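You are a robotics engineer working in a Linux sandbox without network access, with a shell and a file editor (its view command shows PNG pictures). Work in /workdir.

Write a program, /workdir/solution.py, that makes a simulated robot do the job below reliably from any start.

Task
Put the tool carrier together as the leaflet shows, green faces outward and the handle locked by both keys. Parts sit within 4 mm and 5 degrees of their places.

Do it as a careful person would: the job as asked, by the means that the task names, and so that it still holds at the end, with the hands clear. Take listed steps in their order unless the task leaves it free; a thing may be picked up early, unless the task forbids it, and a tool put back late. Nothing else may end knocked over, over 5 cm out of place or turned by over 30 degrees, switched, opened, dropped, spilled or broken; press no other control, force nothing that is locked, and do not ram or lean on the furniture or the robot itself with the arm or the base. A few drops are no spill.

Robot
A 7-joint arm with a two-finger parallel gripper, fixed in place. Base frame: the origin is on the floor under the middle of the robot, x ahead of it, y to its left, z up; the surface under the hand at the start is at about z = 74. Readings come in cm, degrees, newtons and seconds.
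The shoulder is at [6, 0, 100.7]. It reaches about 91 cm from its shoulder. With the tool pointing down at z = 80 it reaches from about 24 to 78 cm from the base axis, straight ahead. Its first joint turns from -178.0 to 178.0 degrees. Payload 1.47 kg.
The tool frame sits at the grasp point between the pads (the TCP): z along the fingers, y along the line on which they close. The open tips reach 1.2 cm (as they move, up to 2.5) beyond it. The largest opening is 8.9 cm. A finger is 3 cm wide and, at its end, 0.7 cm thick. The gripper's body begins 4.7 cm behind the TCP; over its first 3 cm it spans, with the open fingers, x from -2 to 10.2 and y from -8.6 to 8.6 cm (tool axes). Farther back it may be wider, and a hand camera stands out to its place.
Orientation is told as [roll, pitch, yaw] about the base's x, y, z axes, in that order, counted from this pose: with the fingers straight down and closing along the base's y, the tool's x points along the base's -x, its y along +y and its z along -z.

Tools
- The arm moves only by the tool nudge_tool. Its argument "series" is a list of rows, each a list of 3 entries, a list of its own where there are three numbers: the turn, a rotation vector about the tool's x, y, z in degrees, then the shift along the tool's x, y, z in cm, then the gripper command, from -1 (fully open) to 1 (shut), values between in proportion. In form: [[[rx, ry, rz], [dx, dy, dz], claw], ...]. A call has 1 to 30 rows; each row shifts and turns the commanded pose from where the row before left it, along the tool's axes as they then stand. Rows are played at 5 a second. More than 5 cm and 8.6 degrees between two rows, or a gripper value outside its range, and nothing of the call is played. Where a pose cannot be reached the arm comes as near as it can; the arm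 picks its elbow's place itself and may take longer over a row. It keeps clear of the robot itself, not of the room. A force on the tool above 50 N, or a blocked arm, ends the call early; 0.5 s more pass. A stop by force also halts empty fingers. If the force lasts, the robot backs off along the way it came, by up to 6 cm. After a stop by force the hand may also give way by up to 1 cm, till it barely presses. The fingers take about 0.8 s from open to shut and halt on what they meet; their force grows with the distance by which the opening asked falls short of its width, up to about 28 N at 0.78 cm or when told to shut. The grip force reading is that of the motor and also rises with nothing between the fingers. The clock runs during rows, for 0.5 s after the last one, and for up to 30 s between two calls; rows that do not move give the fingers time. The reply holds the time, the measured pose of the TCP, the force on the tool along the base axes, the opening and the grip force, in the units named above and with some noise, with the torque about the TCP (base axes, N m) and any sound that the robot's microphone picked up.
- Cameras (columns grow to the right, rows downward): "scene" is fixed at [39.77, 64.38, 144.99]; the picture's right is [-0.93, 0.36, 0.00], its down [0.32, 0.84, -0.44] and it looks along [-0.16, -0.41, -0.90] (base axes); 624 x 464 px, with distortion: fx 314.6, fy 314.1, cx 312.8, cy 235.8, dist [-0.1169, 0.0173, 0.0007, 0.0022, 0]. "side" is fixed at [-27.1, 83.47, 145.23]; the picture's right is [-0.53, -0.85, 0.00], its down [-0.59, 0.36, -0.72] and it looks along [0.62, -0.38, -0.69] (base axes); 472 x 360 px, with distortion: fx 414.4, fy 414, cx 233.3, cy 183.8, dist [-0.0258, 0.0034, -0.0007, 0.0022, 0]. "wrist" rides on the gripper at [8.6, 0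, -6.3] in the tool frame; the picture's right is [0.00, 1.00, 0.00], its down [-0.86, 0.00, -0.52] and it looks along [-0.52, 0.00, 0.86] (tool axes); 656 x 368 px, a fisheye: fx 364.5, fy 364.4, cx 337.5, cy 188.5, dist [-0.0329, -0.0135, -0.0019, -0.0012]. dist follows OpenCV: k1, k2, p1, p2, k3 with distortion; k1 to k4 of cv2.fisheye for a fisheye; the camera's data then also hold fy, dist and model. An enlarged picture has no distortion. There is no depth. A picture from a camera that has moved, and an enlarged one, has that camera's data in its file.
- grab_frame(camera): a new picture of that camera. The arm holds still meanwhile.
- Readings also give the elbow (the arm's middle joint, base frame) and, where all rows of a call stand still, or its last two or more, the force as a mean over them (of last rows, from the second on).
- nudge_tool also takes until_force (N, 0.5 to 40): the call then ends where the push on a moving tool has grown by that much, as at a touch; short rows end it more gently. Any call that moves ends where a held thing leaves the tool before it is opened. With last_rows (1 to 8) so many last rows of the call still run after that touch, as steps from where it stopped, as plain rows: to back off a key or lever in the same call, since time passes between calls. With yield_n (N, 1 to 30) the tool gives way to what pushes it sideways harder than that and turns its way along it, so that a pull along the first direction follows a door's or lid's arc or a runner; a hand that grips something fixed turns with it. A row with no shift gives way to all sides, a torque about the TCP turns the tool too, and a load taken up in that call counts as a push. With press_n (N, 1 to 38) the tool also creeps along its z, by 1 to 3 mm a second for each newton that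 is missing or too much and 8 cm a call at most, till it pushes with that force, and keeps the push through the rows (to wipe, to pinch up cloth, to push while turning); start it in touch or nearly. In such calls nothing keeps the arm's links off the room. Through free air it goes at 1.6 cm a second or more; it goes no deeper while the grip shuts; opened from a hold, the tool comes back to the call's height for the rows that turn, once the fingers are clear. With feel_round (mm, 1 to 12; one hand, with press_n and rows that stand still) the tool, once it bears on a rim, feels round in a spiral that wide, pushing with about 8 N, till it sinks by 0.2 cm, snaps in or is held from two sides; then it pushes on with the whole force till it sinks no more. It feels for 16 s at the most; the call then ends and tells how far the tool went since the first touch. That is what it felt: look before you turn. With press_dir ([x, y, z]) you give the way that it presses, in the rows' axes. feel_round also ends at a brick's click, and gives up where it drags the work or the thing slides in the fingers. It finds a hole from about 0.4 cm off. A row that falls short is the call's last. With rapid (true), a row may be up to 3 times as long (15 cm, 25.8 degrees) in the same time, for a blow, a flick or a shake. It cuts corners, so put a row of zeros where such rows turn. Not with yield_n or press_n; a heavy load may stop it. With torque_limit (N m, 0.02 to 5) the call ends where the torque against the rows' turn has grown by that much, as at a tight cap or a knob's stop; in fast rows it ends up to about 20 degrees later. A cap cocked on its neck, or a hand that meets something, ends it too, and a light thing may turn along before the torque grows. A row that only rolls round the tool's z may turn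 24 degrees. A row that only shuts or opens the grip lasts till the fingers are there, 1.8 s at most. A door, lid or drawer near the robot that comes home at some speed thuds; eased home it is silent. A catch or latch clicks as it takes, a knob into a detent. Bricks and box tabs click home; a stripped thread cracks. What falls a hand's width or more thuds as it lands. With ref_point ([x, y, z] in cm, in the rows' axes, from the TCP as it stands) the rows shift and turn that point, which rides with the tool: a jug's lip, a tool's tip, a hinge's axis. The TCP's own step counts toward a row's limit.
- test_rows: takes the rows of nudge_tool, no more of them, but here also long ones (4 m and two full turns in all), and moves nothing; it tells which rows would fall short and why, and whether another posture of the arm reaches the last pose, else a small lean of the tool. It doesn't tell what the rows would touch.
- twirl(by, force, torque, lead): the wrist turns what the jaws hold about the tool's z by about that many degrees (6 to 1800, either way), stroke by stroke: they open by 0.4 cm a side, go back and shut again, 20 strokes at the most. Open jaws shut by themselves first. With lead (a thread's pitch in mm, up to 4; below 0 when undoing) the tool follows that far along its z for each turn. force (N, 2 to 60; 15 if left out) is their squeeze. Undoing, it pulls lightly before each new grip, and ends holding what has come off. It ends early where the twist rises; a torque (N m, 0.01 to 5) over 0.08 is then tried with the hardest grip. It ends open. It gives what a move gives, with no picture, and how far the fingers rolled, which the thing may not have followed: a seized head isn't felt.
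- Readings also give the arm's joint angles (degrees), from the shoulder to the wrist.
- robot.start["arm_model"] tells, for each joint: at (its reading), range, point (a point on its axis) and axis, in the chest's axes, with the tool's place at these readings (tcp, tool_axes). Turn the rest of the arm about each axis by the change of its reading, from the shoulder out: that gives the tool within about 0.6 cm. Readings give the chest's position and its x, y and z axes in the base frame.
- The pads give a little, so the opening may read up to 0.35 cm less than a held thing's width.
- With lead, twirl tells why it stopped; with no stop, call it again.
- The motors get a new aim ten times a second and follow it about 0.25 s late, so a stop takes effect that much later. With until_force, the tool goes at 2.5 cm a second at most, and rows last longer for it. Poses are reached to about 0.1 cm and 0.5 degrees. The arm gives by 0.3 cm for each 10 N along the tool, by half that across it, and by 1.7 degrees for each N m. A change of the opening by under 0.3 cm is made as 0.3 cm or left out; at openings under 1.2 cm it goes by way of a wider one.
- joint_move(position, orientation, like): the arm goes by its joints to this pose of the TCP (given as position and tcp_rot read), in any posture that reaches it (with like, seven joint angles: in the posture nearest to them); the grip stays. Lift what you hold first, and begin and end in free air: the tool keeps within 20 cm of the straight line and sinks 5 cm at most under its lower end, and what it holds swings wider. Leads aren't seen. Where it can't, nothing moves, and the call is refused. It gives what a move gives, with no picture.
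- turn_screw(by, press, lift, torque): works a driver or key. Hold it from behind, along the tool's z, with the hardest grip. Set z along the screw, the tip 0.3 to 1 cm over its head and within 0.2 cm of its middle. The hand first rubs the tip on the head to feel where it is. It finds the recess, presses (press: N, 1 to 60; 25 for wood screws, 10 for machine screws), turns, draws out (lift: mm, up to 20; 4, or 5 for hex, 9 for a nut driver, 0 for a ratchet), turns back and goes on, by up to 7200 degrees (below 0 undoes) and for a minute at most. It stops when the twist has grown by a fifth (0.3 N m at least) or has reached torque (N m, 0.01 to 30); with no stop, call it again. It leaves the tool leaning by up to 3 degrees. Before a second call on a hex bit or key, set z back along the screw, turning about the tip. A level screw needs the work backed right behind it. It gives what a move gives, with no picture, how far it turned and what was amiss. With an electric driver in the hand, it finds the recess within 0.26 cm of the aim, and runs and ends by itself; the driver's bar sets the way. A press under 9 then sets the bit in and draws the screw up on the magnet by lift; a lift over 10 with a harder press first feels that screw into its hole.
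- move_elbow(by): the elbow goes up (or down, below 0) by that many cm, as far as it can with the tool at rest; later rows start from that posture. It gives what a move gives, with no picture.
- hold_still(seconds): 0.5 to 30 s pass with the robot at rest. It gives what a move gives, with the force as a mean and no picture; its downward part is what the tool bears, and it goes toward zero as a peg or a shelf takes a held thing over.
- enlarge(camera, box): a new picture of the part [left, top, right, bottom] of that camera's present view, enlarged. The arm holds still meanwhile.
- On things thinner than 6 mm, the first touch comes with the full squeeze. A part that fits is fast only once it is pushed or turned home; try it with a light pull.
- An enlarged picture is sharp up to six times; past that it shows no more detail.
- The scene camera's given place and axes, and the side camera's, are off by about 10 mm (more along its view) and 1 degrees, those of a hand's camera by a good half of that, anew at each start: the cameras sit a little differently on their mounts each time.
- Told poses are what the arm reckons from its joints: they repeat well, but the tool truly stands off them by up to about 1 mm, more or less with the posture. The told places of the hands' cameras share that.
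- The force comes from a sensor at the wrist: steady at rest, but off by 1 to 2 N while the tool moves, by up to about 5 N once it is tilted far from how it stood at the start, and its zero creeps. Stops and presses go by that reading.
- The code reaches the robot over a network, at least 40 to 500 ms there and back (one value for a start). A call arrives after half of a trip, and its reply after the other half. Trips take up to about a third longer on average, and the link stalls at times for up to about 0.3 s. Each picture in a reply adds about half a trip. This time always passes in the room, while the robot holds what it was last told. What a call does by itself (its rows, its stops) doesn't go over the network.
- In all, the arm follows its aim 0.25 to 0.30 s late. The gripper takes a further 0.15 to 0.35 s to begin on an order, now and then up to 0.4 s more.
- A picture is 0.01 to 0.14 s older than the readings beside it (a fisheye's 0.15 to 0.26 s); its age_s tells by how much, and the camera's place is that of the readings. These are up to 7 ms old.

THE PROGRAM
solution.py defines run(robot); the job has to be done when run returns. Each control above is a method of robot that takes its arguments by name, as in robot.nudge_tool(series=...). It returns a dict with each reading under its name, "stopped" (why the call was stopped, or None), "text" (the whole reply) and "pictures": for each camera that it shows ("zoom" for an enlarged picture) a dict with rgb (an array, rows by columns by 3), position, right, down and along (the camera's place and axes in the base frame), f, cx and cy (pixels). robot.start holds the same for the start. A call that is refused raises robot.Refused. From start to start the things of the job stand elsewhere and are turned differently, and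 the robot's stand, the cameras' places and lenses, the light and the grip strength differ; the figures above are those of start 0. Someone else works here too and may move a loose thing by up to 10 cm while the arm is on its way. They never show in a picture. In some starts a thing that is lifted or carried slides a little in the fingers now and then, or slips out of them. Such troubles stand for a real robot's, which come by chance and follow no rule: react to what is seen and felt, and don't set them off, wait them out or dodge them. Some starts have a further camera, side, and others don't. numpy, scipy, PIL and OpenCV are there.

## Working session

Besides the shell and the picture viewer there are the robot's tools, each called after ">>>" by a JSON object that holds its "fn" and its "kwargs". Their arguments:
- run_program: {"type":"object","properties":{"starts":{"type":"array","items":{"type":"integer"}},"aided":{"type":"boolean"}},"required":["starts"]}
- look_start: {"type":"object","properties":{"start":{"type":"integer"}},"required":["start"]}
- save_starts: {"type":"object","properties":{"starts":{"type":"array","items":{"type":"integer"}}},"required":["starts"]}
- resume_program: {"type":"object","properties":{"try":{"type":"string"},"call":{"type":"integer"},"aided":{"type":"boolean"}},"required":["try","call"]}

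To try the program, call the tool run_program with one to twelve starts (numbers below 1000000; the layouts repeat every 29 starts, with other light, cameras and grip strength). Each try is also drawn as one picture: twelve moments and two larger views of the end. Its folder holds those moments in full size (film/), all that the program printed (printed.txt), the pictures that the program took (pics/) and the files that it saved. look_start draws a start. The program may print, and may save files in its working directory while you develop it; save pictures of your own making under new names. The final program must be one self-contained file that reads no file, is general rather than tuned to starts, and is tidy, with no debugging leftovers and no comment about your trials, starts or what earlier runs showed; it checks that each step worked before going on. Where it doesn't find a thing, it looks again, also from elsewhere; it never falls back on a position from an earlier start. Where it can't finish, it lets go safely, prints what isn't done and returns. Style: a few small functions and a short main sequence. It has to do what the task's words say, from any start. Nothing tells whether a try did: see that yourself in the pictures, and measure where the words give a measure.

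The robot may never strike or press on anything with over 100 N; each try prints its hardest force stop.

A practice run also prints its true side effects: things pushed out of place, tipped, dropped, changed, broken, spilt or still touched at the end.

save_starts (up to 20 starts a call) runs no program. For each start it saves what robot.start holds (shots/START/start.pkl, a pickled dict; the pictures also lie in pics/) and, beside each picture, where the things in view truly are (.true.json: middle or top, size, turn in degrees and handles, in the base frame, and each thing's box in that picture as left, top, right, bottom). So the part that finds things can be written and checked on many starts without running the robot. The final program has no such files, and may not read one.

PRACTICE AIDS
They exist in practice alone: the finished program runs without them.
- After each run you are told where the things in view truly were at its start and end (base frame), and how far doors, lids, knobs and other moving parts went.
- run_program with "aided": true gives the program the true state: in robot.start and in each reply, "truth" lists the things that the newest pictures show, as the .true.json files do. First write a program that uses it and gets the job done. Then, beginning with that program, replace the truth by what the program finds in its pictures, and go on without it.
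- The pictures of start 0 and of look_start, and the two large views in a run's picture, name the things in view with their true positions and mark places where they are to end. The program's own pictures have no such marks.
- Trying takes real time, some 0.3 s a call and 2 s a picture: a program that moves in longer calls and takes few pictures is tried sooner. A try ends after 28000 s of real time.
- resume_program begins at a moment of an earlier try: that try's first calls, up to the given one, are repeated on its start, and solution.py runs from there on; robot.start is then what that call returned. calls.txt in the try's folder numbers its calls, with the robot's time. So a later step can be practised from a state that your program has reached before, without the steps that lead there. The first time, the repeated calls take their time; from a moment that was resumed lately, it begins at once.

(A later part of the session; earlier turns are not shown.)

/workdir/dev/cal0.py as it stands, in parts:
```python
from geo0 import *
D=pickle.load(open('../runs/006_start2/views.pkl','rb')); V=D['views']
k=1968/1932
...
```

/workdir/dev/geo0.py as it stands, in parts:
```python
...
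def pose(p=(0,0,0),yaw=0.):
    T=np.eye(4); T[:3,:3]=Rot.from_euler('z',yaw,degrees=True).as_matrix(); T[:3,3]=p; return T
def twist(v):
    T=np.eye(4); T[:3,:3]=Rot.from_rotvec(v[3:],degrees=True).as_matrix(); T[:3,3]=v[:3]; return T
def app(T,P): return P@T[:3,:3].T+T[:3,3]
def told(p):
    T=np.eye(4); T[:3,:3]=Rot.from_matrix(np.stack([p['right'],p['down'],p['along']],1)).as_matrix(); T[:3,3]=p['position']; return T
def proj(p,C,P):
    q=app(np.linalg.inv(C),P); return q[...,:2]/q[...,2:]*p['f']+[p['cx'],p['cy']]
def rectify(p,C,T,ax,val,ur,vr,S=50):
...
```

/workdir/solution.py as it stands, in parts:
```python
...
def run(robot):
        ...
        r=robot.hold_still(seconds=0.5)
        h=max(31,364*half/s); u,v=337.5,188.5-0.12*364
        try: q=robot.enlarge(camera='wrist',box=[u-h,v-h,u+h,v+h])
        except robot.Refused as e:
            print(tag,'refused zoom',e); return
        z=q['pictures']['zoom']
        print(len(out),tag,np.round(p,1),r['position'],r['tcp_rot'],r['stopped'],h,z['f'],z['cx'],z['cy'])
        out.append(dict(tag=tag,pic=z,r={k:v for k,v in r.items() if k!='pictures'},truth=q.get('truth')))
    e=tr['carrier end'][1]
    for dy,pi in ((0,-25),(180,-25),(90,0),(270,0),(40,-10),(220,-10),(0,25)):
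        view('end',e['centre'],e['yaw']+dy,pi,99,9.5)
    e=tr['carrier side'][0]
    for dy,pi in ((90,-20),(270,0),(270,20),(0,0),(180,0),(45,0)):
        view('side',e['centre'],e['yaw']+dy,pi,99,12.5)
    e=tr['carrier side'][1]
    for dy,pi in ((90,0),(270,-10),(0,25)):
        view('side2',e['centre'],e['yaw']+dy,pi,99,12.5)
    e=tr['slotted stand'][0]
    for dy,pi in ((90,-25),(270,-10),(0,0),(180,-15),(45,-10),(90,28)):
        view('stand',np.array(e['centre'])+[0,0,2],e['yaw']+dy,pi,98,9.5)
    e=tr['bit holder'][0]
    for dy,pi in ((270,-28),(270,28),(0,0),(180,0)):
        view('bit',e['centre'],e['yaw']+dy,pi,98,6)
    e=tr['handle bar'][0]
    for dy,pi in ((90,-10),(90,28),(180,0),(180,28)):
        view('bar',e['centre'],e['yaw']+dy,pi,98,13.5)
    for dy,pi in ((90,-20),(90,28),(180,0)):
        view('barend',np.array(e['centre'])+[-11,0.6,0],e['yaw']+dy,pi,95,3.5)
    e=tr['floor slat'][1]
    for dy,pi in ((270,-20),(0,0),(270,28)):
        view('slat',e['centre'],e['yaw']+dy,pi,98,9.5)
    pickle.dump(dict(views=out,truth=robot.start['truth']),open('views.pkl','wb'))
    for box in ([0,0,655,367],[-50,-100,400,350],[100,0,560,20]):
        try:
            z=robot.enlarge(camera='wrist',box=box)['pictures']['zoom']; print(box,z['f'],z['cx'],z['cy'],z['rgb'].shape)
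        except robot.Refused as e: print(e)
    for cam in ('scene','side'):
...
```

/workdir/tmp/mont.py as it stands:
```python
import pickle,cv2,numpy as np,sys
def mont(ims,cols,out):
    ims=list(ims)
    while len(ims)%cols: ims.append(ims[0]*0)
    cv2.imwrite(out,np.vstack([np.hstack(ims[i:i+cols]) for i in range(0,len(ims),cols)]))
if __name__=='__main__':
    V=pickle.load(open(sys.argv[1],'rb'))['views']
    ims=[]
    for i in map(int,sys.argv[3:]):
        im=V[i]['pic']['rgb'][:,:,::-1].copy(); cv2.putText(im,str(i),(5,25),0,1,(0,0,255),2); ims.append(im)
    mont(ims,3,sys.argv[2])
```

View /workdir/tmp/a.png

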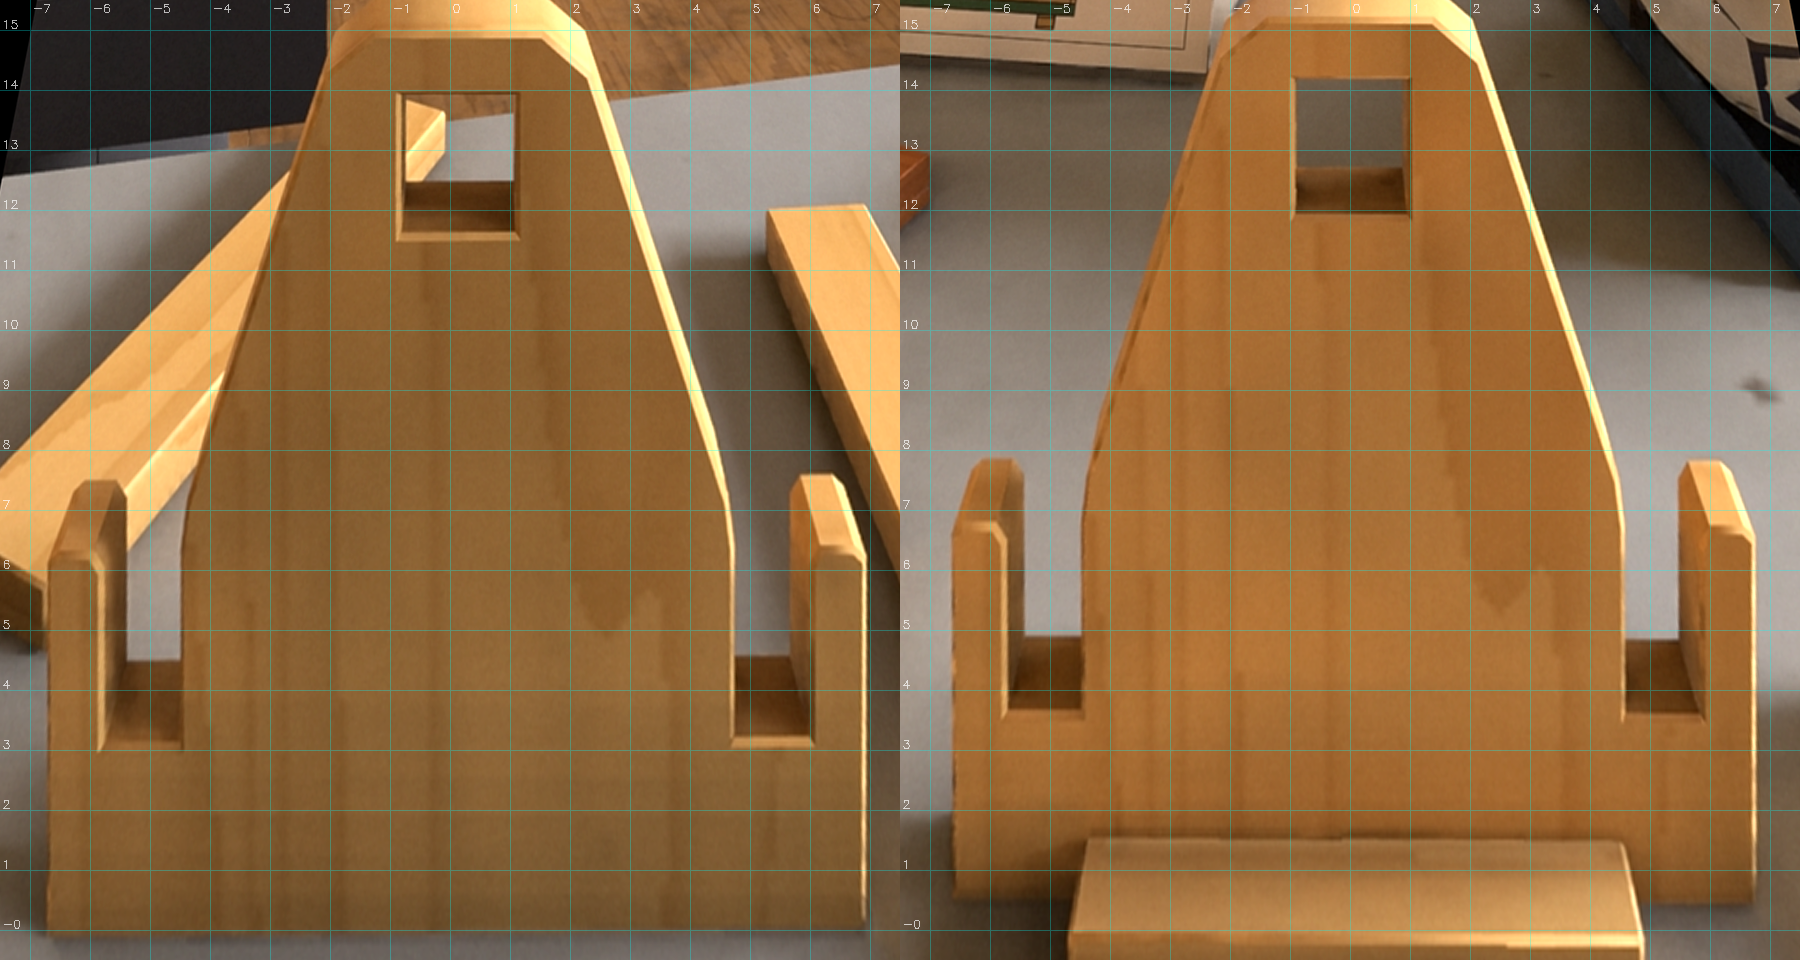

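```bash
cd /workdir/dev; cat > fit0.py <<'EOF'
from geo0 import *
def prism(ax,lo,hi,*rings): return (ax,lo,hi,[np.array(r,float) for r in rings])
def mirror(half): return list(half)+[(-u,v) for u,v in half[::-1]]
def rect(a,b,c,d): return [(a,c),(b,c),(b,d),(a,d)]
def lift(ax,w,uv): return np.insert(uv,ax,w,axis=-1)
def edges(prisms):
    """rows: a, b, n1, n2 ; outer rings are counter-clockwise, holes clockwise"""
    out=[]
    for ax,lo,hi,rings in prisms:
        e=np.eye(3)[ax]
        for k,r in enumerate(rings):
            d=np.roll(r,-1,0)-r
            s=np.sign(np.sum(r[:,0]*d[:,1]-r[:,1]*d[:,0]))*(1 if k==0 else -1)
            n=lift(ax,0,s*d[:,::-1]*[1,-1]/np.linalg.norm(d,axis=1)[:,None])
            for i in range(len(r)):
                for w,m in ((lo,-e),(hi,e)): out.append([lift(ax,w,r[i]),lift(ax,w,r[i]+d[i]),n[i],m])
                out.append([lift(ax,lo,r[i]),lift(ax,hi,r[i]),n[i],n[i-1]])
    return np.array(out)
def hidden(prisms,P,eye,eps=0.06):
    d=eye-P; L=np.linalg.norm(d,axis=1); d=d/L[:,None]; hit=np.zeros(len(P),bool)
    for ax,lo,hi,rings in prisms:
        dw=np.where(abs(d[:,ax])<1e-9,1e-9,d[:,ax]); t=np.sort(np.stack([(lo+.005-P[:,ax])/dw,(hi-.005-P[:,ax])/dw]),0)
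        t0,t1=np.maximum(t[0],eps),np.minimum(t[1],L)
        A=np.delete(P+d*t0[:,None],ax,1)[:,None]; D=np.delete(d,ax,1)[:,None]
        a=np.vstack(rings); e=np.vstack([np.roll(r,-1,0)-r for r in rings])
        cr=lambda u,v:u[...,0]*v[...,1]-u[...,1]*v[...,0]
        den=cr(D,e); den=np.where(abs(den)<1e-12,1e-12,den); s=cr(a-A,e)/den; u=cr(a-A,D)/den
        on=(u>=0)&(u<1)&(s>0)
        hit|=(t1>t0)&((on.sum(1)%2==1)|(on&(s<(t1-t0)[:,None])).any(1))
    return hit
def samples(E,step=0.25,margin=0.15):
    idx=[];ts=[]
    for i,e in enumerate(E):
        L=np.linalg.norm(e[1]-e[0])
        if L<2*margin+0.05: continue
        n=max(1,int((L-2*margin)/step)); t=(margin+(np.arange(n)+.5)*(L-2*margin)/n)/L
        idx+=[i]*n; ts+=list(t)
    return np.array(idx),np.array(ts)
def points(E,idx,ts,eye,bev):
    e=E[idx]; P=e[:,0]+(e[:,1]-e[:,0])*ts[:,None]; t=e[:,1]-e[:,0]; t/=np.linalg.norm(t,axis=1)[:,None]
    v=eye-P; v/=np.linalg.norm(v,axis=1)[:,None]
    f1=(e[:,2]*v).sum(1); f2=(e[:,3]*v).sum(1); sil=f1*f2<0
    m=np.cross(t,v); m/=np.linalg.norm(m,axis=1)[:,None]; m*=np.sign((m*(e[:,2]+e[:,3])).sum(1)+1e-9)[:,None]
    sharp=abs((e[:,2]*e[:,3]).sum(1))<0.5
    P=P-(sil*sharp*bev*np.minimum(abs((m*e[:,2]).sum(1)),abs((m*e[:,3]).sum(1))))[:,None]*m
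    return P,t,sil,(np.maximum(f1,f2)>0)&(sil|sharp)
def prep(p):
    if 'g' not in p: p['g']=cv2.GaussianBlur(np.sqrt(p['rgb'].astype(np.float32)),(0,0),0.7)
    return p['g']
def search(p,uv,tn,R):
    g=prep(p); n=tn[:,::-1]*[1,-1]; s=np.arange(-R-1,R+1.01,0.5 if R<8 else 1); h=s[1]-s[0]
    prof=0
    for a in (-2,0,2):
        q=(uv[:,None]+n[:,None]*s[None,:,None]+a*tn[:,None]).astype(np.float32)
        prof=prof+cv2.remap(g,q[...,0],q[...,1],cv2.INTER_LINEAR,borderMode=cv2.BORDER_REPLICATE)/3
    d=(prof[:,2:]-prof[:,:-2])/(2*h); s=s[1:-1]
    mag=np.linalg.norm(d-0.6*d.mean(2,keepdims=True),axis=2)
    pk=(mag[:,1:-1]>=mag[:,:-2])&(mag[:,1:-1]>mag[:,2:])
    sc=np.where(pk,np.minimum(mag[:,1:-1],0.8)*np.exp(-0.5*(s[1:-1]/(0.6*R))**2),0); j=sc.argmax(1)+1; i=np.arange(len(uv))
    a,b,c=mag[i,j-1],mag[i,j],mag[i,j+1]; off=s[j]+h*0.5*(a-c)/np.minimum(a-2*b+c,-1e-6)
    ok=(sc.max(1)>0)&(b>0.1)
    return uv+n*np.where(ok,off,0)[:,None],n,np.where(ok,np.minimum(b/0.4,1),0)
def overlay(p,uv,m=None,w=None,z=2):
    im=cv2.resize(p['rgb'][:,:,::-1],None,fx=z,fy=z,interpolation=cv2.INTER_CUBIC)
    for i,q in enumerate(uv):
        cv2.circle(im,tuple(np.round(((q+.5)*z-.5)*4).astype(int)),4,(255,0,0),-1,cv2.LINE_AA,2)
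    return im
EOF
cat > dims0.py <<'EOF'
from fit0 import *
import sys
D=pickle.load(open(sys.argv[1] if len(sys.argv)>1 else '../runs/006_start2/views.pkl','rb')); V=D['views']
d0=dict(e_t=1.5,e_w=6.8,e_p=5.95,e_s=4.65,e_sz=3.2,e_pz=6.4,e_top=15,e_tw=1.5,e_sh=2.2,e_shz=14.3,e_k=4.4,e_kz=7.9,e_hw=0.97,e_h0=11.6,e_h1=14.0,e_lx=2.8,e_lw=4.5,e_lz=1.2,
 s_l=11.4,s_h=6.4,s_a=8.55,s_b=10.2,s_z=3.2,s_g=-0.2,s_ga=2.9,s_gb=3.9,s_t=0.6,
 l_l=8.55,l_w=1.5,l_h=1.4,b_l=5,b_w=1.2,b_h=1.6,b_a=2.9,b_b=3.9,b_z=0.5,
 h_l=12.8,h_w=.9,h_h=2.2,h_c=12.0,h_z=0.3,h_a=10.2,h_b=11.1,h_hw=.45,
 t_l=8.4,t_w=3.8,t_h=1.9,d_l=5,d_t=.4,d_h=3.8,d_n=1.28,d_z=3.2,k_t=.4,k_w=1.2,k_z=3.2,k_h=5.6,k_s=.35,k_st=.35,bev=0.08)
def model(name,d):
    g=type('G',(),d)
    if name=='carrier end':
        half=[(g.e_w,0),(g.e_w,g.e_pz-.2),(g.e_w-.2,g.e_pz),(g.e_p+.2,g.e_pz),(g.e_p,g.e_pz-.2),(g.e_p,g.e_sz),(g.e_s,g.e_sz),(g.e_s,6.4),(g.e_k,g.e_kz),(g.e_sh,g.e_shz),(g.e_tw,g.e_top)]
        return [prism(0,-1.4,-1.4+g.e_t,mirror(half),rect(-g.e_hw,g.e_hw,g.e_h0,g.e_h1)),prism(0,-1.4+g.e_t,-1.4+g.e_lx,rect(-g.e_lw,g.e_lw,0,g.e_lz))]
    if name=='carrier side':
        half=[(g.s_a,0),(g.s_a,g.s_z),(g.s_b,g.s_z),(g.s_b,0),(g.s_l,0),(g.s_l,g.s_h-.4),(g.s_l-.4,g.s_h)]
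        wing=[(g.s_gb,0)]+half+[(g.s_gb,g.s_h)]
        return [prism(1,-g.s_t,-g.s_g,mirror(half)),prism(1,-g.s_g,g.s_t,wing),prism(1,-g.s_g,g.s_t,[(-u,v) for u,v in wing]),prism(1,-g.s_g,g.s_t,rect(-g.s_ga,g.s_ga,0,g.s_h))]
    if name=='floor slat': return [prism(2,0,g.l_h,rect(-g.l_l,g.l_l,-g.l_w,g.l_w))]
    if name=='slotted stand': return [prism(2,0,g.t_h,rect(-g.t_l,g.t_l,-g.t_w,g.t_w))]
    if name=='bit holder': return [prism(1,-g.b_w,g.b_w,mirror([(g.b_a,0),(g.b_a,g.b_z),(g.b_b,g.b_z),(g.b_b,0),(g.b_l,0),(g.b_l,g.b_h)]))]
    if name=='handle bar': return [prism(2,0,g.h_h,mirror([(g.h_c,-g.h_w),(g.h_c,g.h_w)]),rect(g.h_a,g.h_b,-g.h_hw,g.h_hw),rect(-g.h_b,-g.h_a,-g.h_hw,g.h_hw))]
    if name=='carrier divider': return [prism(0,-g.d_t,g.d_t,mirror([(g.d_l,0),(g.d_l,g.d_h),(g.d_n,g.d_h),(g.d_n,g.d_z)]))]
    if name=='handle key': return [prism(0,-g.k_t,g.k_t,rect(-g.k_w,g.k_w,g.k_z,g.k_h)),prism(0,-g.k_st,g.k_st,rect(-g.k_s,g.k_s,0,g.k_z))]
things=[t for t in D['truth'] if model(t['name'],d0)]
base=[pose([*t['centre'][:2],t['foot_top_z'][0]],t['yaw']) for t in things]
keys=list(d0)
def unpack(x):
    X=twist(x[:6]); fs=x[6]; Ts=[b@twist([*x[7+3*i:9+3*i],0,0,0,x[9+3*i]]) for i,b in enumerate(base)]
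    o=7+3*len(base); d={k:d0[k]+x[o+i] for i,k in enumerate(keys)}; o+=len(keys)
    return X,fs,Ts,d,x[o:].reshape(-1,3)
N=7+3*len(base)+len(keys)+3*len(V); x=np.zeros(N); x[:6]=[.7,0,1,.5,.6,0]
SM={t['name']:samples(edges(model(t['name'],d0))) for t in things}
def cam(i,X,dv):
    C=told(V[i]['pic'])@X; C[:3,3]+=dv[i]; return C
def pj(i,C,fs,P):
    p=V[i]['pic']; return (proj(p,C,P)-[p['cx'],p['cy']])*(1+fs/100)+[p['cx'],p['cy']]
def associate(x,Rcm):
    X,fs,Ts,d,dv=unpack(x); M={n:model(n,d) for n in SM}; E={n:edges(M[n]) for n in SM}; A=[]
    for i,v in enumerate(V):
        C=cam(i,X,dv); p=v['pic']
        for j,t in enumerate(things):
            n=t['name']; idx,ts=SM[n]; P,tn,sil,ok=points(E[n],idx,ts,app(np.linalg.inv(Ts[j]),C[:3,3]),d['bev'])
            W=app(Ts[j],P); uv=pj(i,C,fs,W); ok&=(uv>8).all(1)&(uv<647).all(1)&(app(np.linalg.inv(C),W)[:,2]>3)
            if ok.sum()<5: continue
            P0=points(E[n],idx,ts,app(np.linalg.inv(Ts[j]),C[:3,3]),0)[0]; W0=app(Ts[j],P0)
            for k,u in enumerate(things):
                Ti=np.linalg.inv(Ts[k]); ok[ok]&=~hidden(M[u['name']],app(Ti,W0[ok]),app(Ti,C[:3,3]))
            if ok.sum()<5: continue
            t2=pj(i,C,fs,app(Ts[j],P+tn*.01))-uv; t2/=np.linalg.norm(t2,axis=1)[:,None]
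            sc=p['f']/np.linalg.norm(W[ok]-C[:3,3],axis=1).mean()
            m,nn,w=search(p,uv[ok],t2[ok],max(2.5,Rcm*sc))
            A.append((i,j,idx[ok],ts[ok],m,nn,w*np.where(sil[ok],1,.5),sc,uv[ok]))
    return A
def res(x,A,prior,raw=False):
    X,fs,Ts,d,dv=unpack(x); E={n:edges(model(n,d)) for n in SM}; out=[]; Cs=[cam(i,X,dv) for i in range(len(V))]
    for i,j,idx,ts,m,nn,w,sc,_ in A:
        P=points(E[things[j]['name']],idx,ts,app(np.linalg.inv(Ts[j]),Cs[i][:3,3]),d['bev'])[0]
        out.append(((pj(i,Cs[i],fs,app(Ts[j],P))-m)*nn).sum(1)/sc)
    return np.concatenate(out)
if __name__=='__main__':
  for it,(R,sd) in enumerate([(.6,1e-3),(.5,1e-3),(.35,.01),(.3,.03),(.2,.1),(.15,.1),(.12,.1),(.12,.1)]):
    A=associate(x,R); w=np.concatenate([a[6] for a in A])
    sig=np.r_[[1]*6,1e-3 if it<3 else 1,[.1,.1,.5]*len(base),[sd]*len(keys),[.04]*3*len(V)]
    r=res(x,A,0); J=np.stack([(res(x+np.eye(N)[k]*1e-3,A,0)-r)/1e-3 for k in range(N)],1)
    dx=np.zeros(N)
    for _ in range(8):
        e=r+J@dx; W=w/(1+(e/(R/4))**2)/0.1**2
        H=J.T@(J*W[:,None])+np.diag(1/sig**2); dx=-np.linalg.solve(H,J.T@(W*r)+x/sig**2)
    x=x+dx; print(R,len(r),np.median(abs(e[w>0])).round(4),np.round(x[:7],3),flush=True)
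  X,fs,Ts,d,dv=unpack(x); sd=np.sqrt(np.diag(np.linalg.inv(H)))[7+3*len(base):]
  print(', '.join('%s=%.3f(%.3f)'%(k,d[k],sd[i]) for i,k in enumerate(keys)))
  print(np.round(x[7:7+3*len(base)].reshape(-1,3),2).tolist()); print(np.round(dv,2).tolist())
  pickle.dump((x,X,fs,Ts,d,dv,things),open('fit.pkl','wb'))
  A=associate(x,.1)
  for i in range(len(V)): cv2.imwrite(f'../tmp/ov{i}.png',overlay(V[i]['pic'],np.vstack([a[8] for a in A if a[0]==i])))
EOF
time python3 dims0.py
```

```text
0.6 13082 0.039 [ 0.513  0.062  2.029  0.656  0.968 -0.078  0.   ]
0.5 12803 0.0268 [ 0.509  0.052  2.128  0.642  0.975 -0.025  0.   ]
0.35 12782 0.0183 [ 0.512  0.062  2.128  0.656  0.97  -0.023  0.   ]
0.3 12796 0.0149 [ 0.52   0.068  2.069  0.671  0.952 -0.039  0.276]
0.2 12816 0.0125 [ 0.523  0.061  2.107  0.67   0.948 -0.05   0.237]
0.15 12818 0.0115 [ 0.524  0.061  2.115  0.671  0.946 -0.052  0.205]
0.12 12819 0.0105 [ 0.523  0.062  2.121  0.674  0.948 -0.051  0.183]
0.12 12830 0.0104 [ 0.524  0.064  2.122  0.677  0.948 -0.052  0.181]
e_t=1.405(0.008), e_w=6.808(0.010), e_p=5.869(0.012), e_s=4.606(0.011), e_sz=3.177(0.038), e_pz=6.379(0.036), e_top=14.984(0.024), e_tw=1.454(0.058), e_sh=2.193(0.025), e_shz=14.300(0.052), e_k=4.307(0.029), e_kz=7.830(0.089), e_hw=0.956(0.013), e_h0=11.619(0.031), e_h1=13.941(0.028), e_lx=2.811(0.012), e_lw=4.551(0.017), e_lz=1.181(0.028), s_l=11.398(0.015), s_h=6.444(0.018), s_a=8.573(0.018), s_b=10.013(0.016), s_z=3.210(0.030), s_g=-0.181(0.008), s_ga=2.970(0.012), s_gb=3.834(0.012), s_t=0.613(0.006), l_l=8.538(0.012), l_w=1.501(0.004), l_h=1.407(0.015), b_l=5.001(0.013), b_w=1.209(0.007), b_h=1.579(0.019), b_a=2.944(0.039), b_b=3.862(0.036), b_z=0.535(0.038), h_l=12.800(0.100), h_w=0.913(0.008), h_h=2.081(0.023), h_c=12.023(0.037), h_z=0.300(0.100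), h_a=10.067(0.037), h_b=11.065(0.038), h_hw=0.430(0.029), t_l=8.418(0.010), t_w=3.809(0.005), t_h=1.901(0.019), d_l=4.999(0.012), d_t=0.409(0.005), d_h=3.785(0.022), d_n=1.257(0.018), d_z=3.177(0.029), k_t=0.397(0.007), k_w=1.166(0.013), k_z=3.227(0.032), k_h=5.543(0.029), k_s=0.429(0.019), k_st=0.417(0.013), bev=0.070(0.007)
[[0.03, 0.09, 0.07], [-0.07, 0.08, -0.14], [-0.06, -0.13, 0.14], [-0.07, -0.05, -0.47], [-0.01, -0.12, 0.01], [0.03, -0.14, -0.02], [-0.01, -0.04, 0.42], [0.01, -0.1, 0.16], [-0.03, 0.11, -0.3], [0.07, -0.09, 0.39], [-0.0, -0.04, 0.21], [-0.08, -0.09, -0.24], [-0.1, 0.09, 0.06], [0.11, -0.0, 0.42]]
[[-0.02, 0.01, -0.01], [-0.02, -0.02, -0.05], [0.01, 0.01, -0.02], [-0.0, 0.04, 0.02], [0.01, 0.02, 0.0], [0.03, 0.01, 0.03], [0.03, -0.05, 0.02], [0.01, 0.01, 0.01], [-0.01, 0.02, 0.01], [-0.0, 0.02, 0.0], [-0.01, 0.01, -0.01], [-0.01, -0.0, 0.01], [-0.01, -0.0, 0.01], [0.01, 0.03, 0.0], [-0.01, 0.01, -0.01], [-0.01, 0.02, 0.0], [-0.0, 0.02, -0.01], [-0.03, 0.03, 0.0], [0.01, 0.0, 0.0], [0.03, -0.01, 0.05], [-0.02, 0.01, -0.01], [-0.06, 0.01, -0.02]]
real	1m8.253s
user	0m55.101s
sys	0m0.689s
```

```bash
cd /workdir/tmp; python3 -c "
import cv2,numpy as np
from mont import mont
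mont([cv2.resize(cv2.imread(f'ov{i}.png'),(900,900),interpolation=cv2.INTER_AREA) for i in (5,8,9,17)],2,'a.png')"
```

```text
(no output)
```

View /workdir/tmp/a.png

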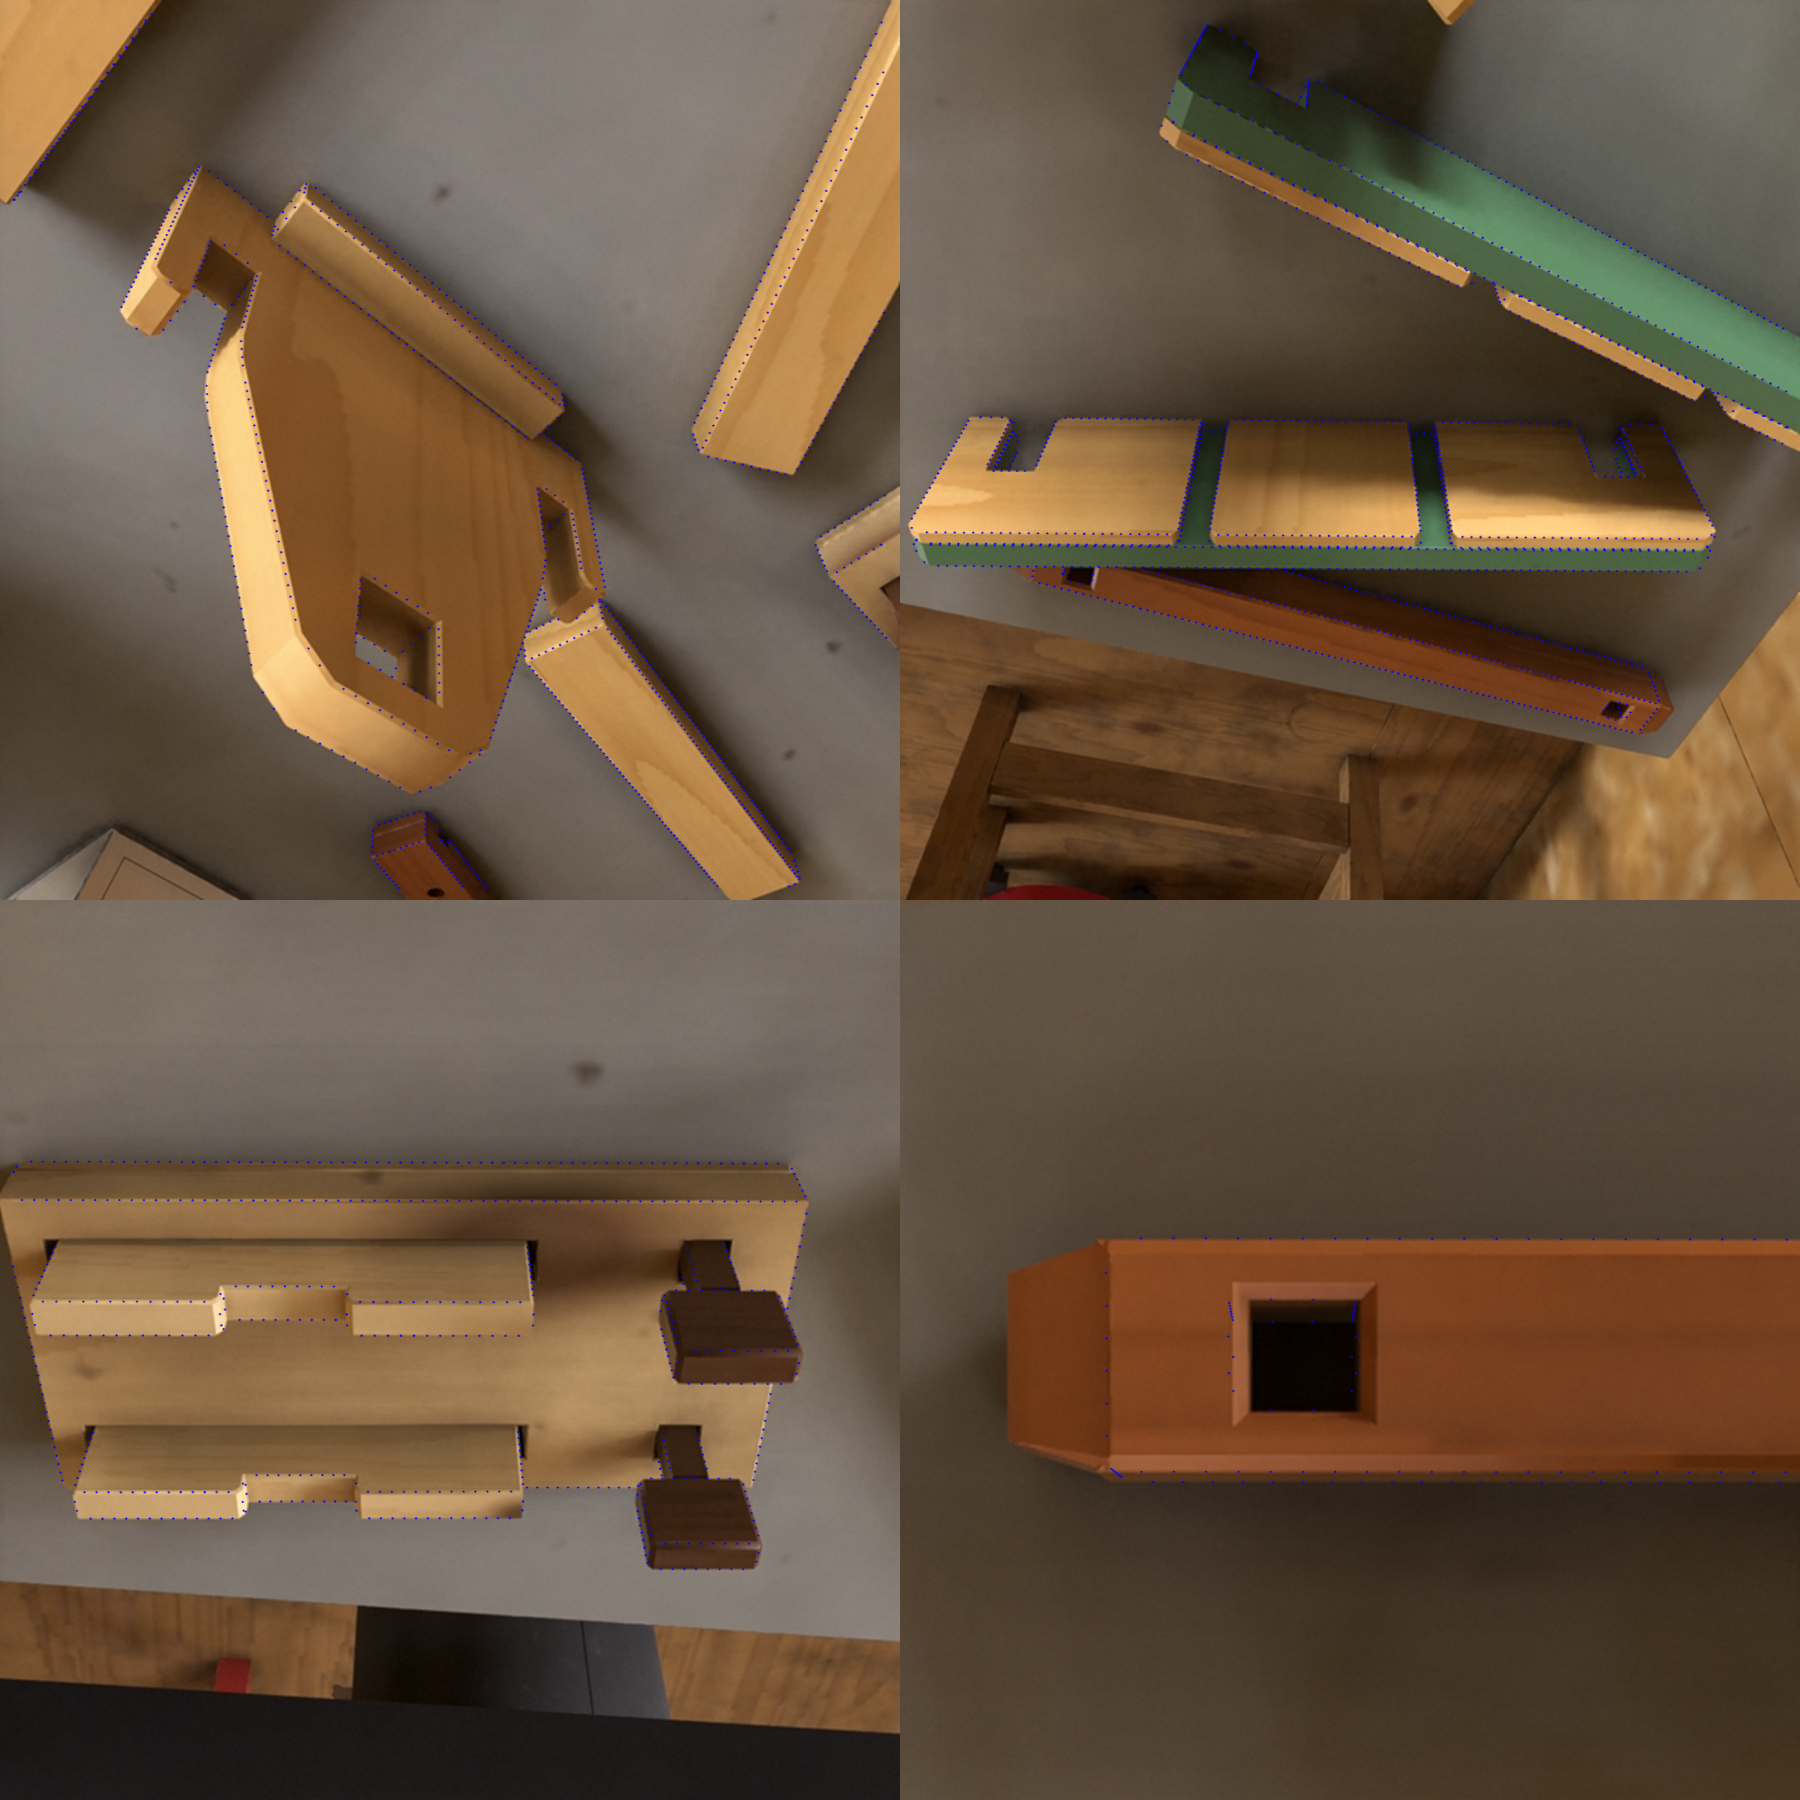

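```bash
cd /workdir/dev; cat > r1.py <<'EOF'
from fit0 import *
D=pickle.load(open('../runs/006_start2/views.pkl','rb')); V=D['views']
x,X,fs,Ts,d,dv,things=pickle.load(open('fit.pkl','rb'))
print([(i,t['name']) for i,t in enumerate(things)])
def C(i):
    c=told(V[i]['pic'])@X; c[:3,3]+=dv[i]; return c
R=lambda i,j,*a: rectify(V[i]['pic'],C(i),Ts[j],*a)
a=R(7,5,1,-0.6,(0,12),(-0.5,7),75); b=R(8,8,1,0.6,(0,12),(-0.5,7),75)
c=R(17,12,2,2.2,(9,13.5),(-1.25,1.25),200); e=R(18,12,2,2.2,(9,13.5),(-1.25,1.25),200)
f=R(14,11,1,1.2,(-6,6),(-.5,3),75); g=R(9,9,0,0.4,(-6,6),(1,4.5),75)
W=min(k.shape[1] for k in (a,b,c,e,f,g))
cv2.imwrite('../tmp/a.png',np.vstack([np.hstack([u[:,:W],v[:,:W]]) for u,v in ((a,b),(c,e),(f,g))]))
EOF
python3 r1.py
```

```text
[(0, 'carrier end'), (1, 'carrier end'), (2, 'floor slat'), (3, 'floor slat'), (4, 'floor slat'), (5, 'carrier side'), (6, 'carrier divider'), (7, 'handle key'), (8, 'carrier side'), (9, 'carrier divider'), (10, 'handle key'), (11, 'bit holder'), (12, 'handle bar'), (13, 'slotted stand')]
```

View /workdir/tmp/a.png

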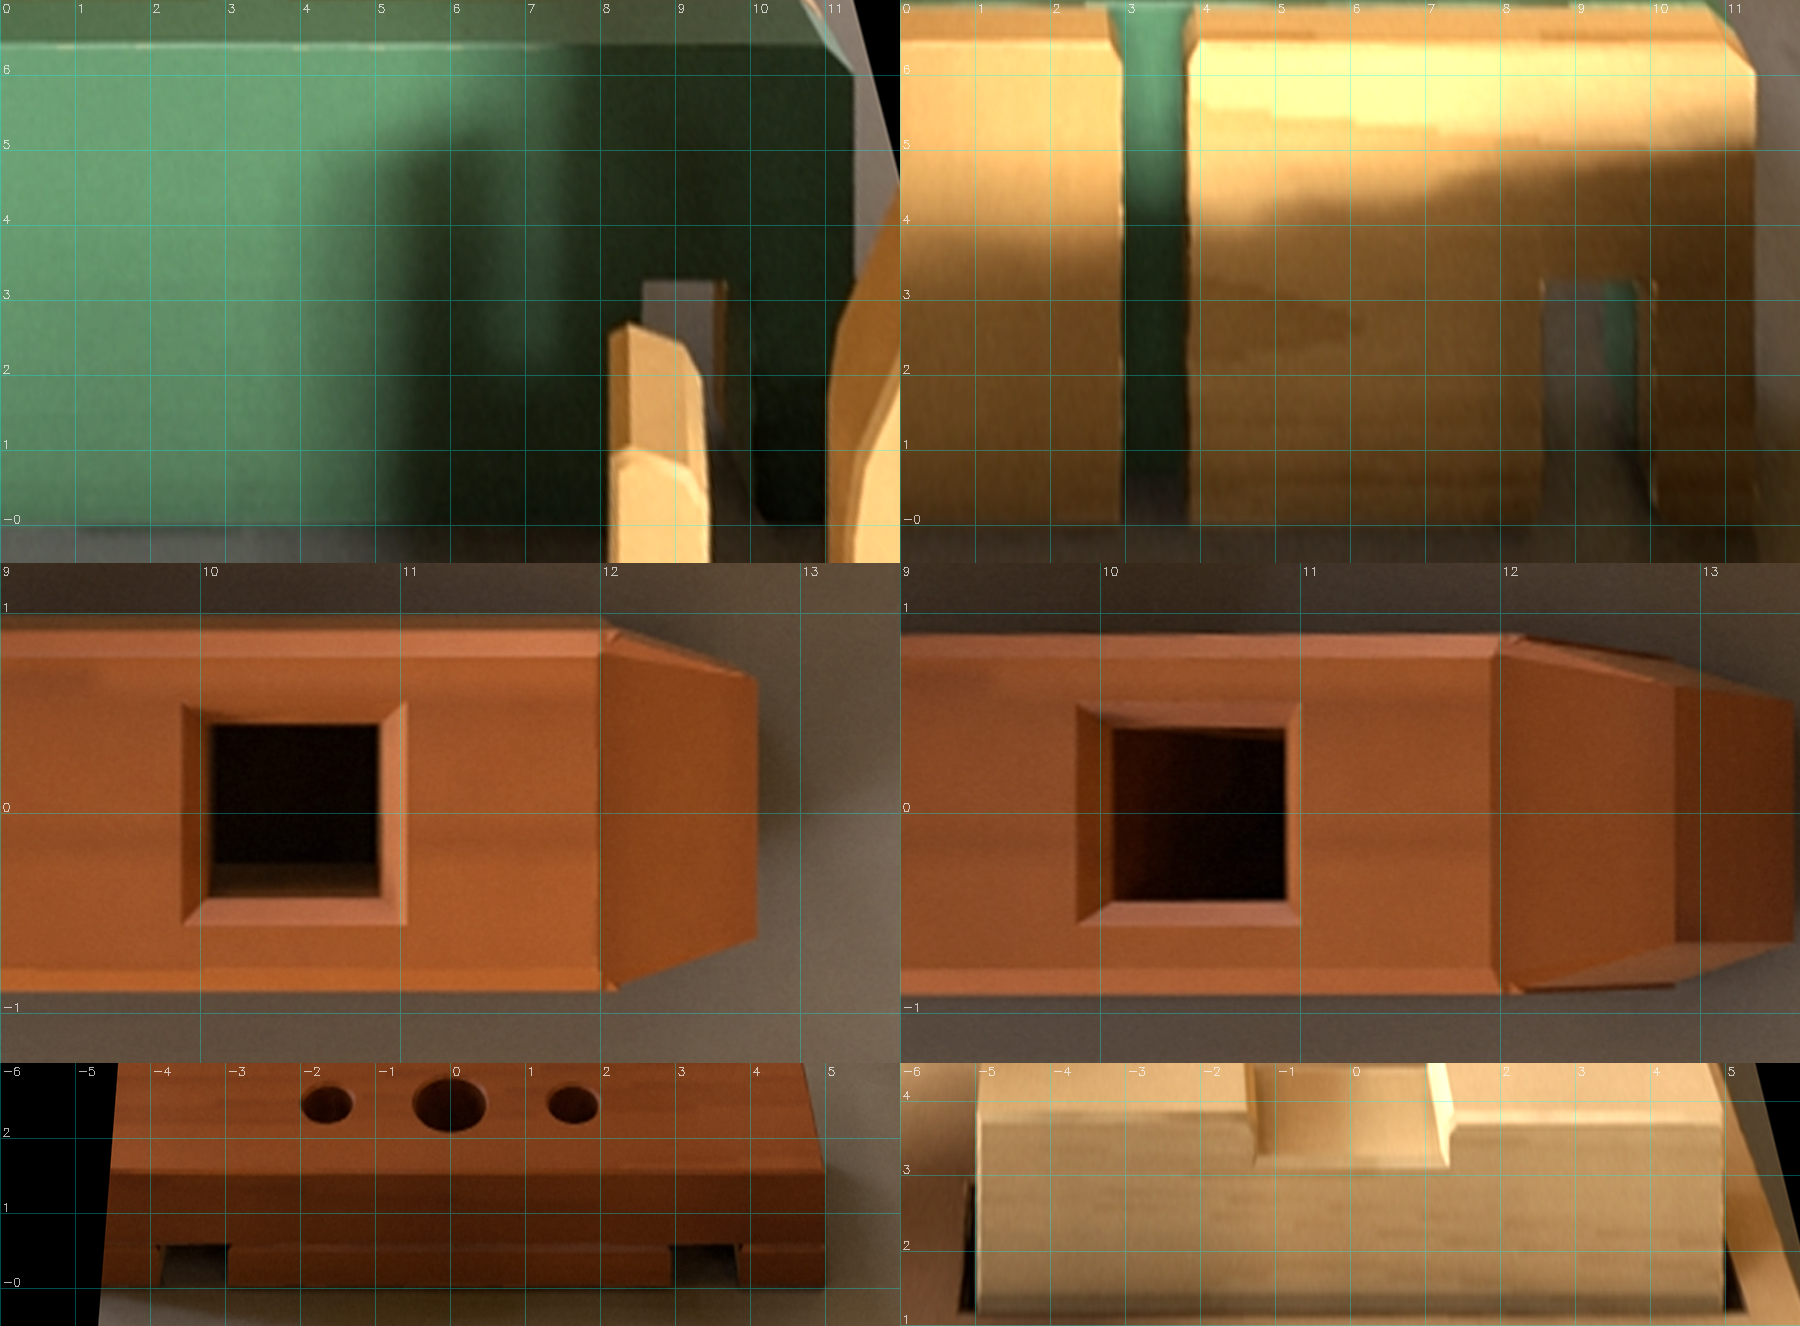

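```bash
cd /workdir; cat > solution.py <<'EOF'
import numpy as np, cv2, time, pickle, sys
sys.path.insert(0,'/workdir/tmp')
def proj(p,P):
    d=P-p['position']; x=d@p['right']; y=d@p['down']; z=d@p['along']
    a=x/z; b=y/z; r2=a*a+b*b; k=p['dist']; s=1+k[0]*r2+k[1]*r2**2
    return np.array([p['f']*a*s+p['cx'],p['f']*b*s+p['cy']])
def run(robot):
    sc=robot.start['pictures']['scene']; out=[]
    print(sc['position'],sc['along'])
    pos=np.array([42,22,112.])
    d=pos-sc['position']; az=np.degrees(np.arctan2(d[1],d[0]))
    def shot():
        r=robot.hold_still(seconds=0.5)
        u,v=proj(sc,pos+[0,0,7]); h=110
        z=robot.enlarge(camera='scene',box=[u-h*1.2,max(0,v-h),u+h*1.2,max(0,v-h)+1.8*h])['pictures']['zoom']
        out.append(dict(pic=z,r={k:v for k,v in r.items() if k!='pictures'})); print(r['position'],r['tcp_rot'],r['opening'],u,v)
    pos=np.array([42,22,106.])
    for yaw,claws in ((az+180,(-1,0.2,0.75)),(az+90,(0.75,)),(az,(0.75,))):
        robot.joint_move(position=pos.tolist(),orientation=[0,0,(yaw+180)%360-180])
        for c in claws:
            robot.nudge_tool(series=[[[0,0,0],[0,0,0],c]]); shot()
    robot.joint_move(position=[45,0,106],orientation=[0,0,90])
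    for c in (-1,-0.5,0,0.25,0.5,0.75):
        r=robot.nudge_tool(series=[[[0,0,0],[0,0,0],c]]*6)
        z=robot.enlarge(camera='wrist',box=[87,168,587,368])['pictures']['zoom']
        out.append(dict(pic=z,r={k:v for k,v in r.items() if k!='pictures'}))
    pickle.dump(dict(views=out),open('views.pkl','wb'))
EOF
cd tmp; python3 -c "
from lay import *
for i in range(29):
    T=things(i); d={}
    for t in T: d.setdefault(t['name'],[]).append(round(float(np.hypot(t['centre'][0]-6,t['centre'][1]))))
    az=[np.degrees(np.arctan2(t['centre'][1],t['centre'][0]-6)) for t in T if t['name'] not in ('walnut rail','soccer ball')]
    print(i,*[k.split()[-1]+str(d.get(k)) for k in ('carrier end','floor slat','carrier side','bit holder','handle bar','slotted stand')],round(min(az)),round(max(az)))
"
```

```text
0 end[64, 63] slat[69, 64, 48] side[74, 69] holder[47] bar[77] stand[50] 22 82
1 end[49, 60] slat[52, 55, 45] side[57, 57] holder[54] bar[51] stand[35] -42 31
2 end[51, 43] slat[30, 44, 45] side[47, 56] holder[56] bar[59] stand[32] -34 52
3 end[52, 58] slat[35, 42, 48] side[49, 47] holder[53] bar[55] stand[35] -46 40
4 end[56, 53] slat[35, 33, 41] side[54, 56] holder[50] bar[69] stand[40] -24 49
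5 end[56, 59] slat[63, 40, 47] side[61, 55] holder[52] bar[67] stand[38] 9 85
6 end[55, 52] slat[55, 40, 44] side[59, 54] holder[34] bar[67] standNone -41 47
7 end[64, 64] slat[46, 53, 52] side[61, 63] holder[57] bar[66] standNone 15 89
8 end[69, 64] slat[57, 49, 47] side[69, 71] holder[66] bar[77] standNone 21 87
9 end[63, 63] slat[57, 45, 51] side[61, 72] holder[50] bar[67] stand[44] 16 89
10 end[53, 54] slat[51, 40, 45] side[51, 53] holder[53] bar[67] stand[32] -44 39
11 end[64, 63] slat[53, 49, 71] side[61, 74] holder[64] bar[69] stand[46] 33 91
12 end[62, 65] slat[47, 60, 52] side[66, 67] holder[51] bar[71] stand[45] 12 83
13 end[52, 56] slat[35, 41, 52] side[49, 60] holder[29] bar[64] stand[36] -29 47
14 end[65, 64] slat[52, 63, 47] side[61, 65] holder[69] bar[67] stand[44] 11 81
15 end[65, 69] slat[55, 55, 57] side[64, 70] holder[69] bar[75] stand[46] 13 79
16 end[64, 69] slat[66, 49, 53] side[64, 67] holder[51] bar[80] stand[48] 28 82
17 end[63, 66] slat[58, 48, 52] side[60, 70] holder[74] bar[78] stand[45] 21 83
18 end[59, 71] slat[64, 58, 51] side[54, 62] holder[45] bar[64] stand[43] 11 82
19 end[61, 73] slat[49, 57, 60] side[57, 60] holder[57] bar[67] stand[43] 19 83
20 end[64, 70] slat[51, 68, 60] side[62, 65] holder[51] bar[57] standNone 14 78
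21 end[53, 53] slat[56, 37, 38] side[52, 57] holder[55] bar[68] stand[41] -20 50
22 end[48, 53] slat[33, 41, 51] side[51, 62] holder[47] bar[65] stand[30] -32 45
23 end[63, 58] slat[50, 37, 42] side[60, 74] holder[65] bar[78] stand[49] 24 90
24 end[62, 56] slat[42, 57, 48] side[68, 69] holder[36] bar[81] stand[42] 28 86
25 end[61, 59] slat[47, 57, 58] side[61, 60] holder[53] bar[67] stand[43] 9 76
26 end[57, 55] slat[57, 42, 55] side[62, 70] holder[40] bar[70] stand[38] 16 84
27 end[62, 64] slat[49, 43, 50] side[52, 60] holder[53] bar[67] stand[41] 16 86
28 end[70, 71] slat[57, 69, 56] side[68, 71] holder[73] bar[72] stand[52] 14 84
```

>>> {"fn": "run_program", "kwargs": {"starts": [2], "aided": true}}

```text
start 2: the program ran to its end; ended at 42 s after 31 calls; force stops 0; side effects: none; picture: runs/007_start2/film.png
truly, at the start (base frame, cm): carrier end middle [52.5, 21.4, 81.5], turned -120.0 degrees; carrier end middle [46.6, -13.6, 81.5], turned -169.0 degrees; floor slat middle [34.5, -9.8, 74.7], turned 37.0 degrees; floor slat middle [50.0, 6.2, 74.7], turned 86.0 degrees; floor slat middle [43.6, -25.1, 74.7], turned 7.0 degrees; carrier side middle [41.2, 30.9, 77.2], turned -9.0 degrees; carrier divider middle [34.0, 10.3, 76.4], turned 5.0 degrees; handle key middle [34.8, 1.6, 77.3], turned 5.0 degrees; carrier side middle [46.4, 39.2, 77.2], turned -164.0 degrees; carrier divider middle [38.7, 10.8, 76.4], turned 5.0 degrees; handle key middle [39.6, 2.0, 77.3], turned 5.0 degrees; bit holder middle [61.5, 7.4, 74.8], turned 78.0 degrees; handle bar middle [42.6, 46.1, 75.1], turned 177.0 degrees; slotted stand middle [36.6, 8.2, 74.9], turned -85.0 degrees; carrier leaflet middle [77.4, 17.2, 87.3], turned -86.0 degrees
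truly, at the end (base frame, cm): carrier end middle [52.5, 21.4, 81.5], turned -120.0 degrees; carrier end middle [46.6, -13.6, 81.5], turned -169.0 degrees; floor slat middle [34.5, -9.8, 74.7], turned 37.0 degrees; floor slat middle [50.0, 6.2, 74.7], turned 86.0 degrees; floor slat middle [43.6, -25.1, 74.7], turned 7.0 degrees; carrier side middle [41.2, 30.9, 77.2], turned -9.0 degrees; carrier divider middle [34.0, 10.3, 76.4], turned 5.0 degrees; handle key middle [34.8, 1.6, 77.3], turned 5.0 degrees; carrier side middle [46.4, 39.2, 77.2], turned -164.0 degrees; carrier divider middle [38.7, 10.8, 76.4], turned 5.0 degrees; handle key middle [39.6, 2.0, 77.3], turned 5.0 degrees; bit holder middle [61.5, 7.4, 74.8], turned 78.0 degrees; handle bar middle [42.6, 46.1, 75.1], turned 177.0 degrees; slotted stand middle [36.6, 8.2, 74.9], turned -85.0 degrees; carrier leaflet middle [77.4, 17.2, 87.3], turned -86.0 degrees; soccer ball middle [70.6, -27.7, 84.2], turned -83.0 degrees
[  6.06  49.5  128.71] [ 0.6985 -0.3314 -0.6342]
[41.99, 21.97, 105.99] [0.0, 0.0, 142.7] 8.87 385.37407078553866 113.42997939933318
[41.99, 21.97, 105.99] [0.0, 0.0, 142.7] 3.52 385.37407078553866 113.42997939933318
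[41.99, 21.97, 105.99] [-0.1, 0.0, 142.7] 1.12 385.37407078553866 113.42997939933318
[42.04, 21.99, 105.99] [0.0, 0.1, 52.8] 1.12 385.37407078553866 113.42997939933318
[42.02, 21.99, 105.97] [-0.1, -0.1, -37.3] 1.12 385.37407078553866 113.42997939933318
```

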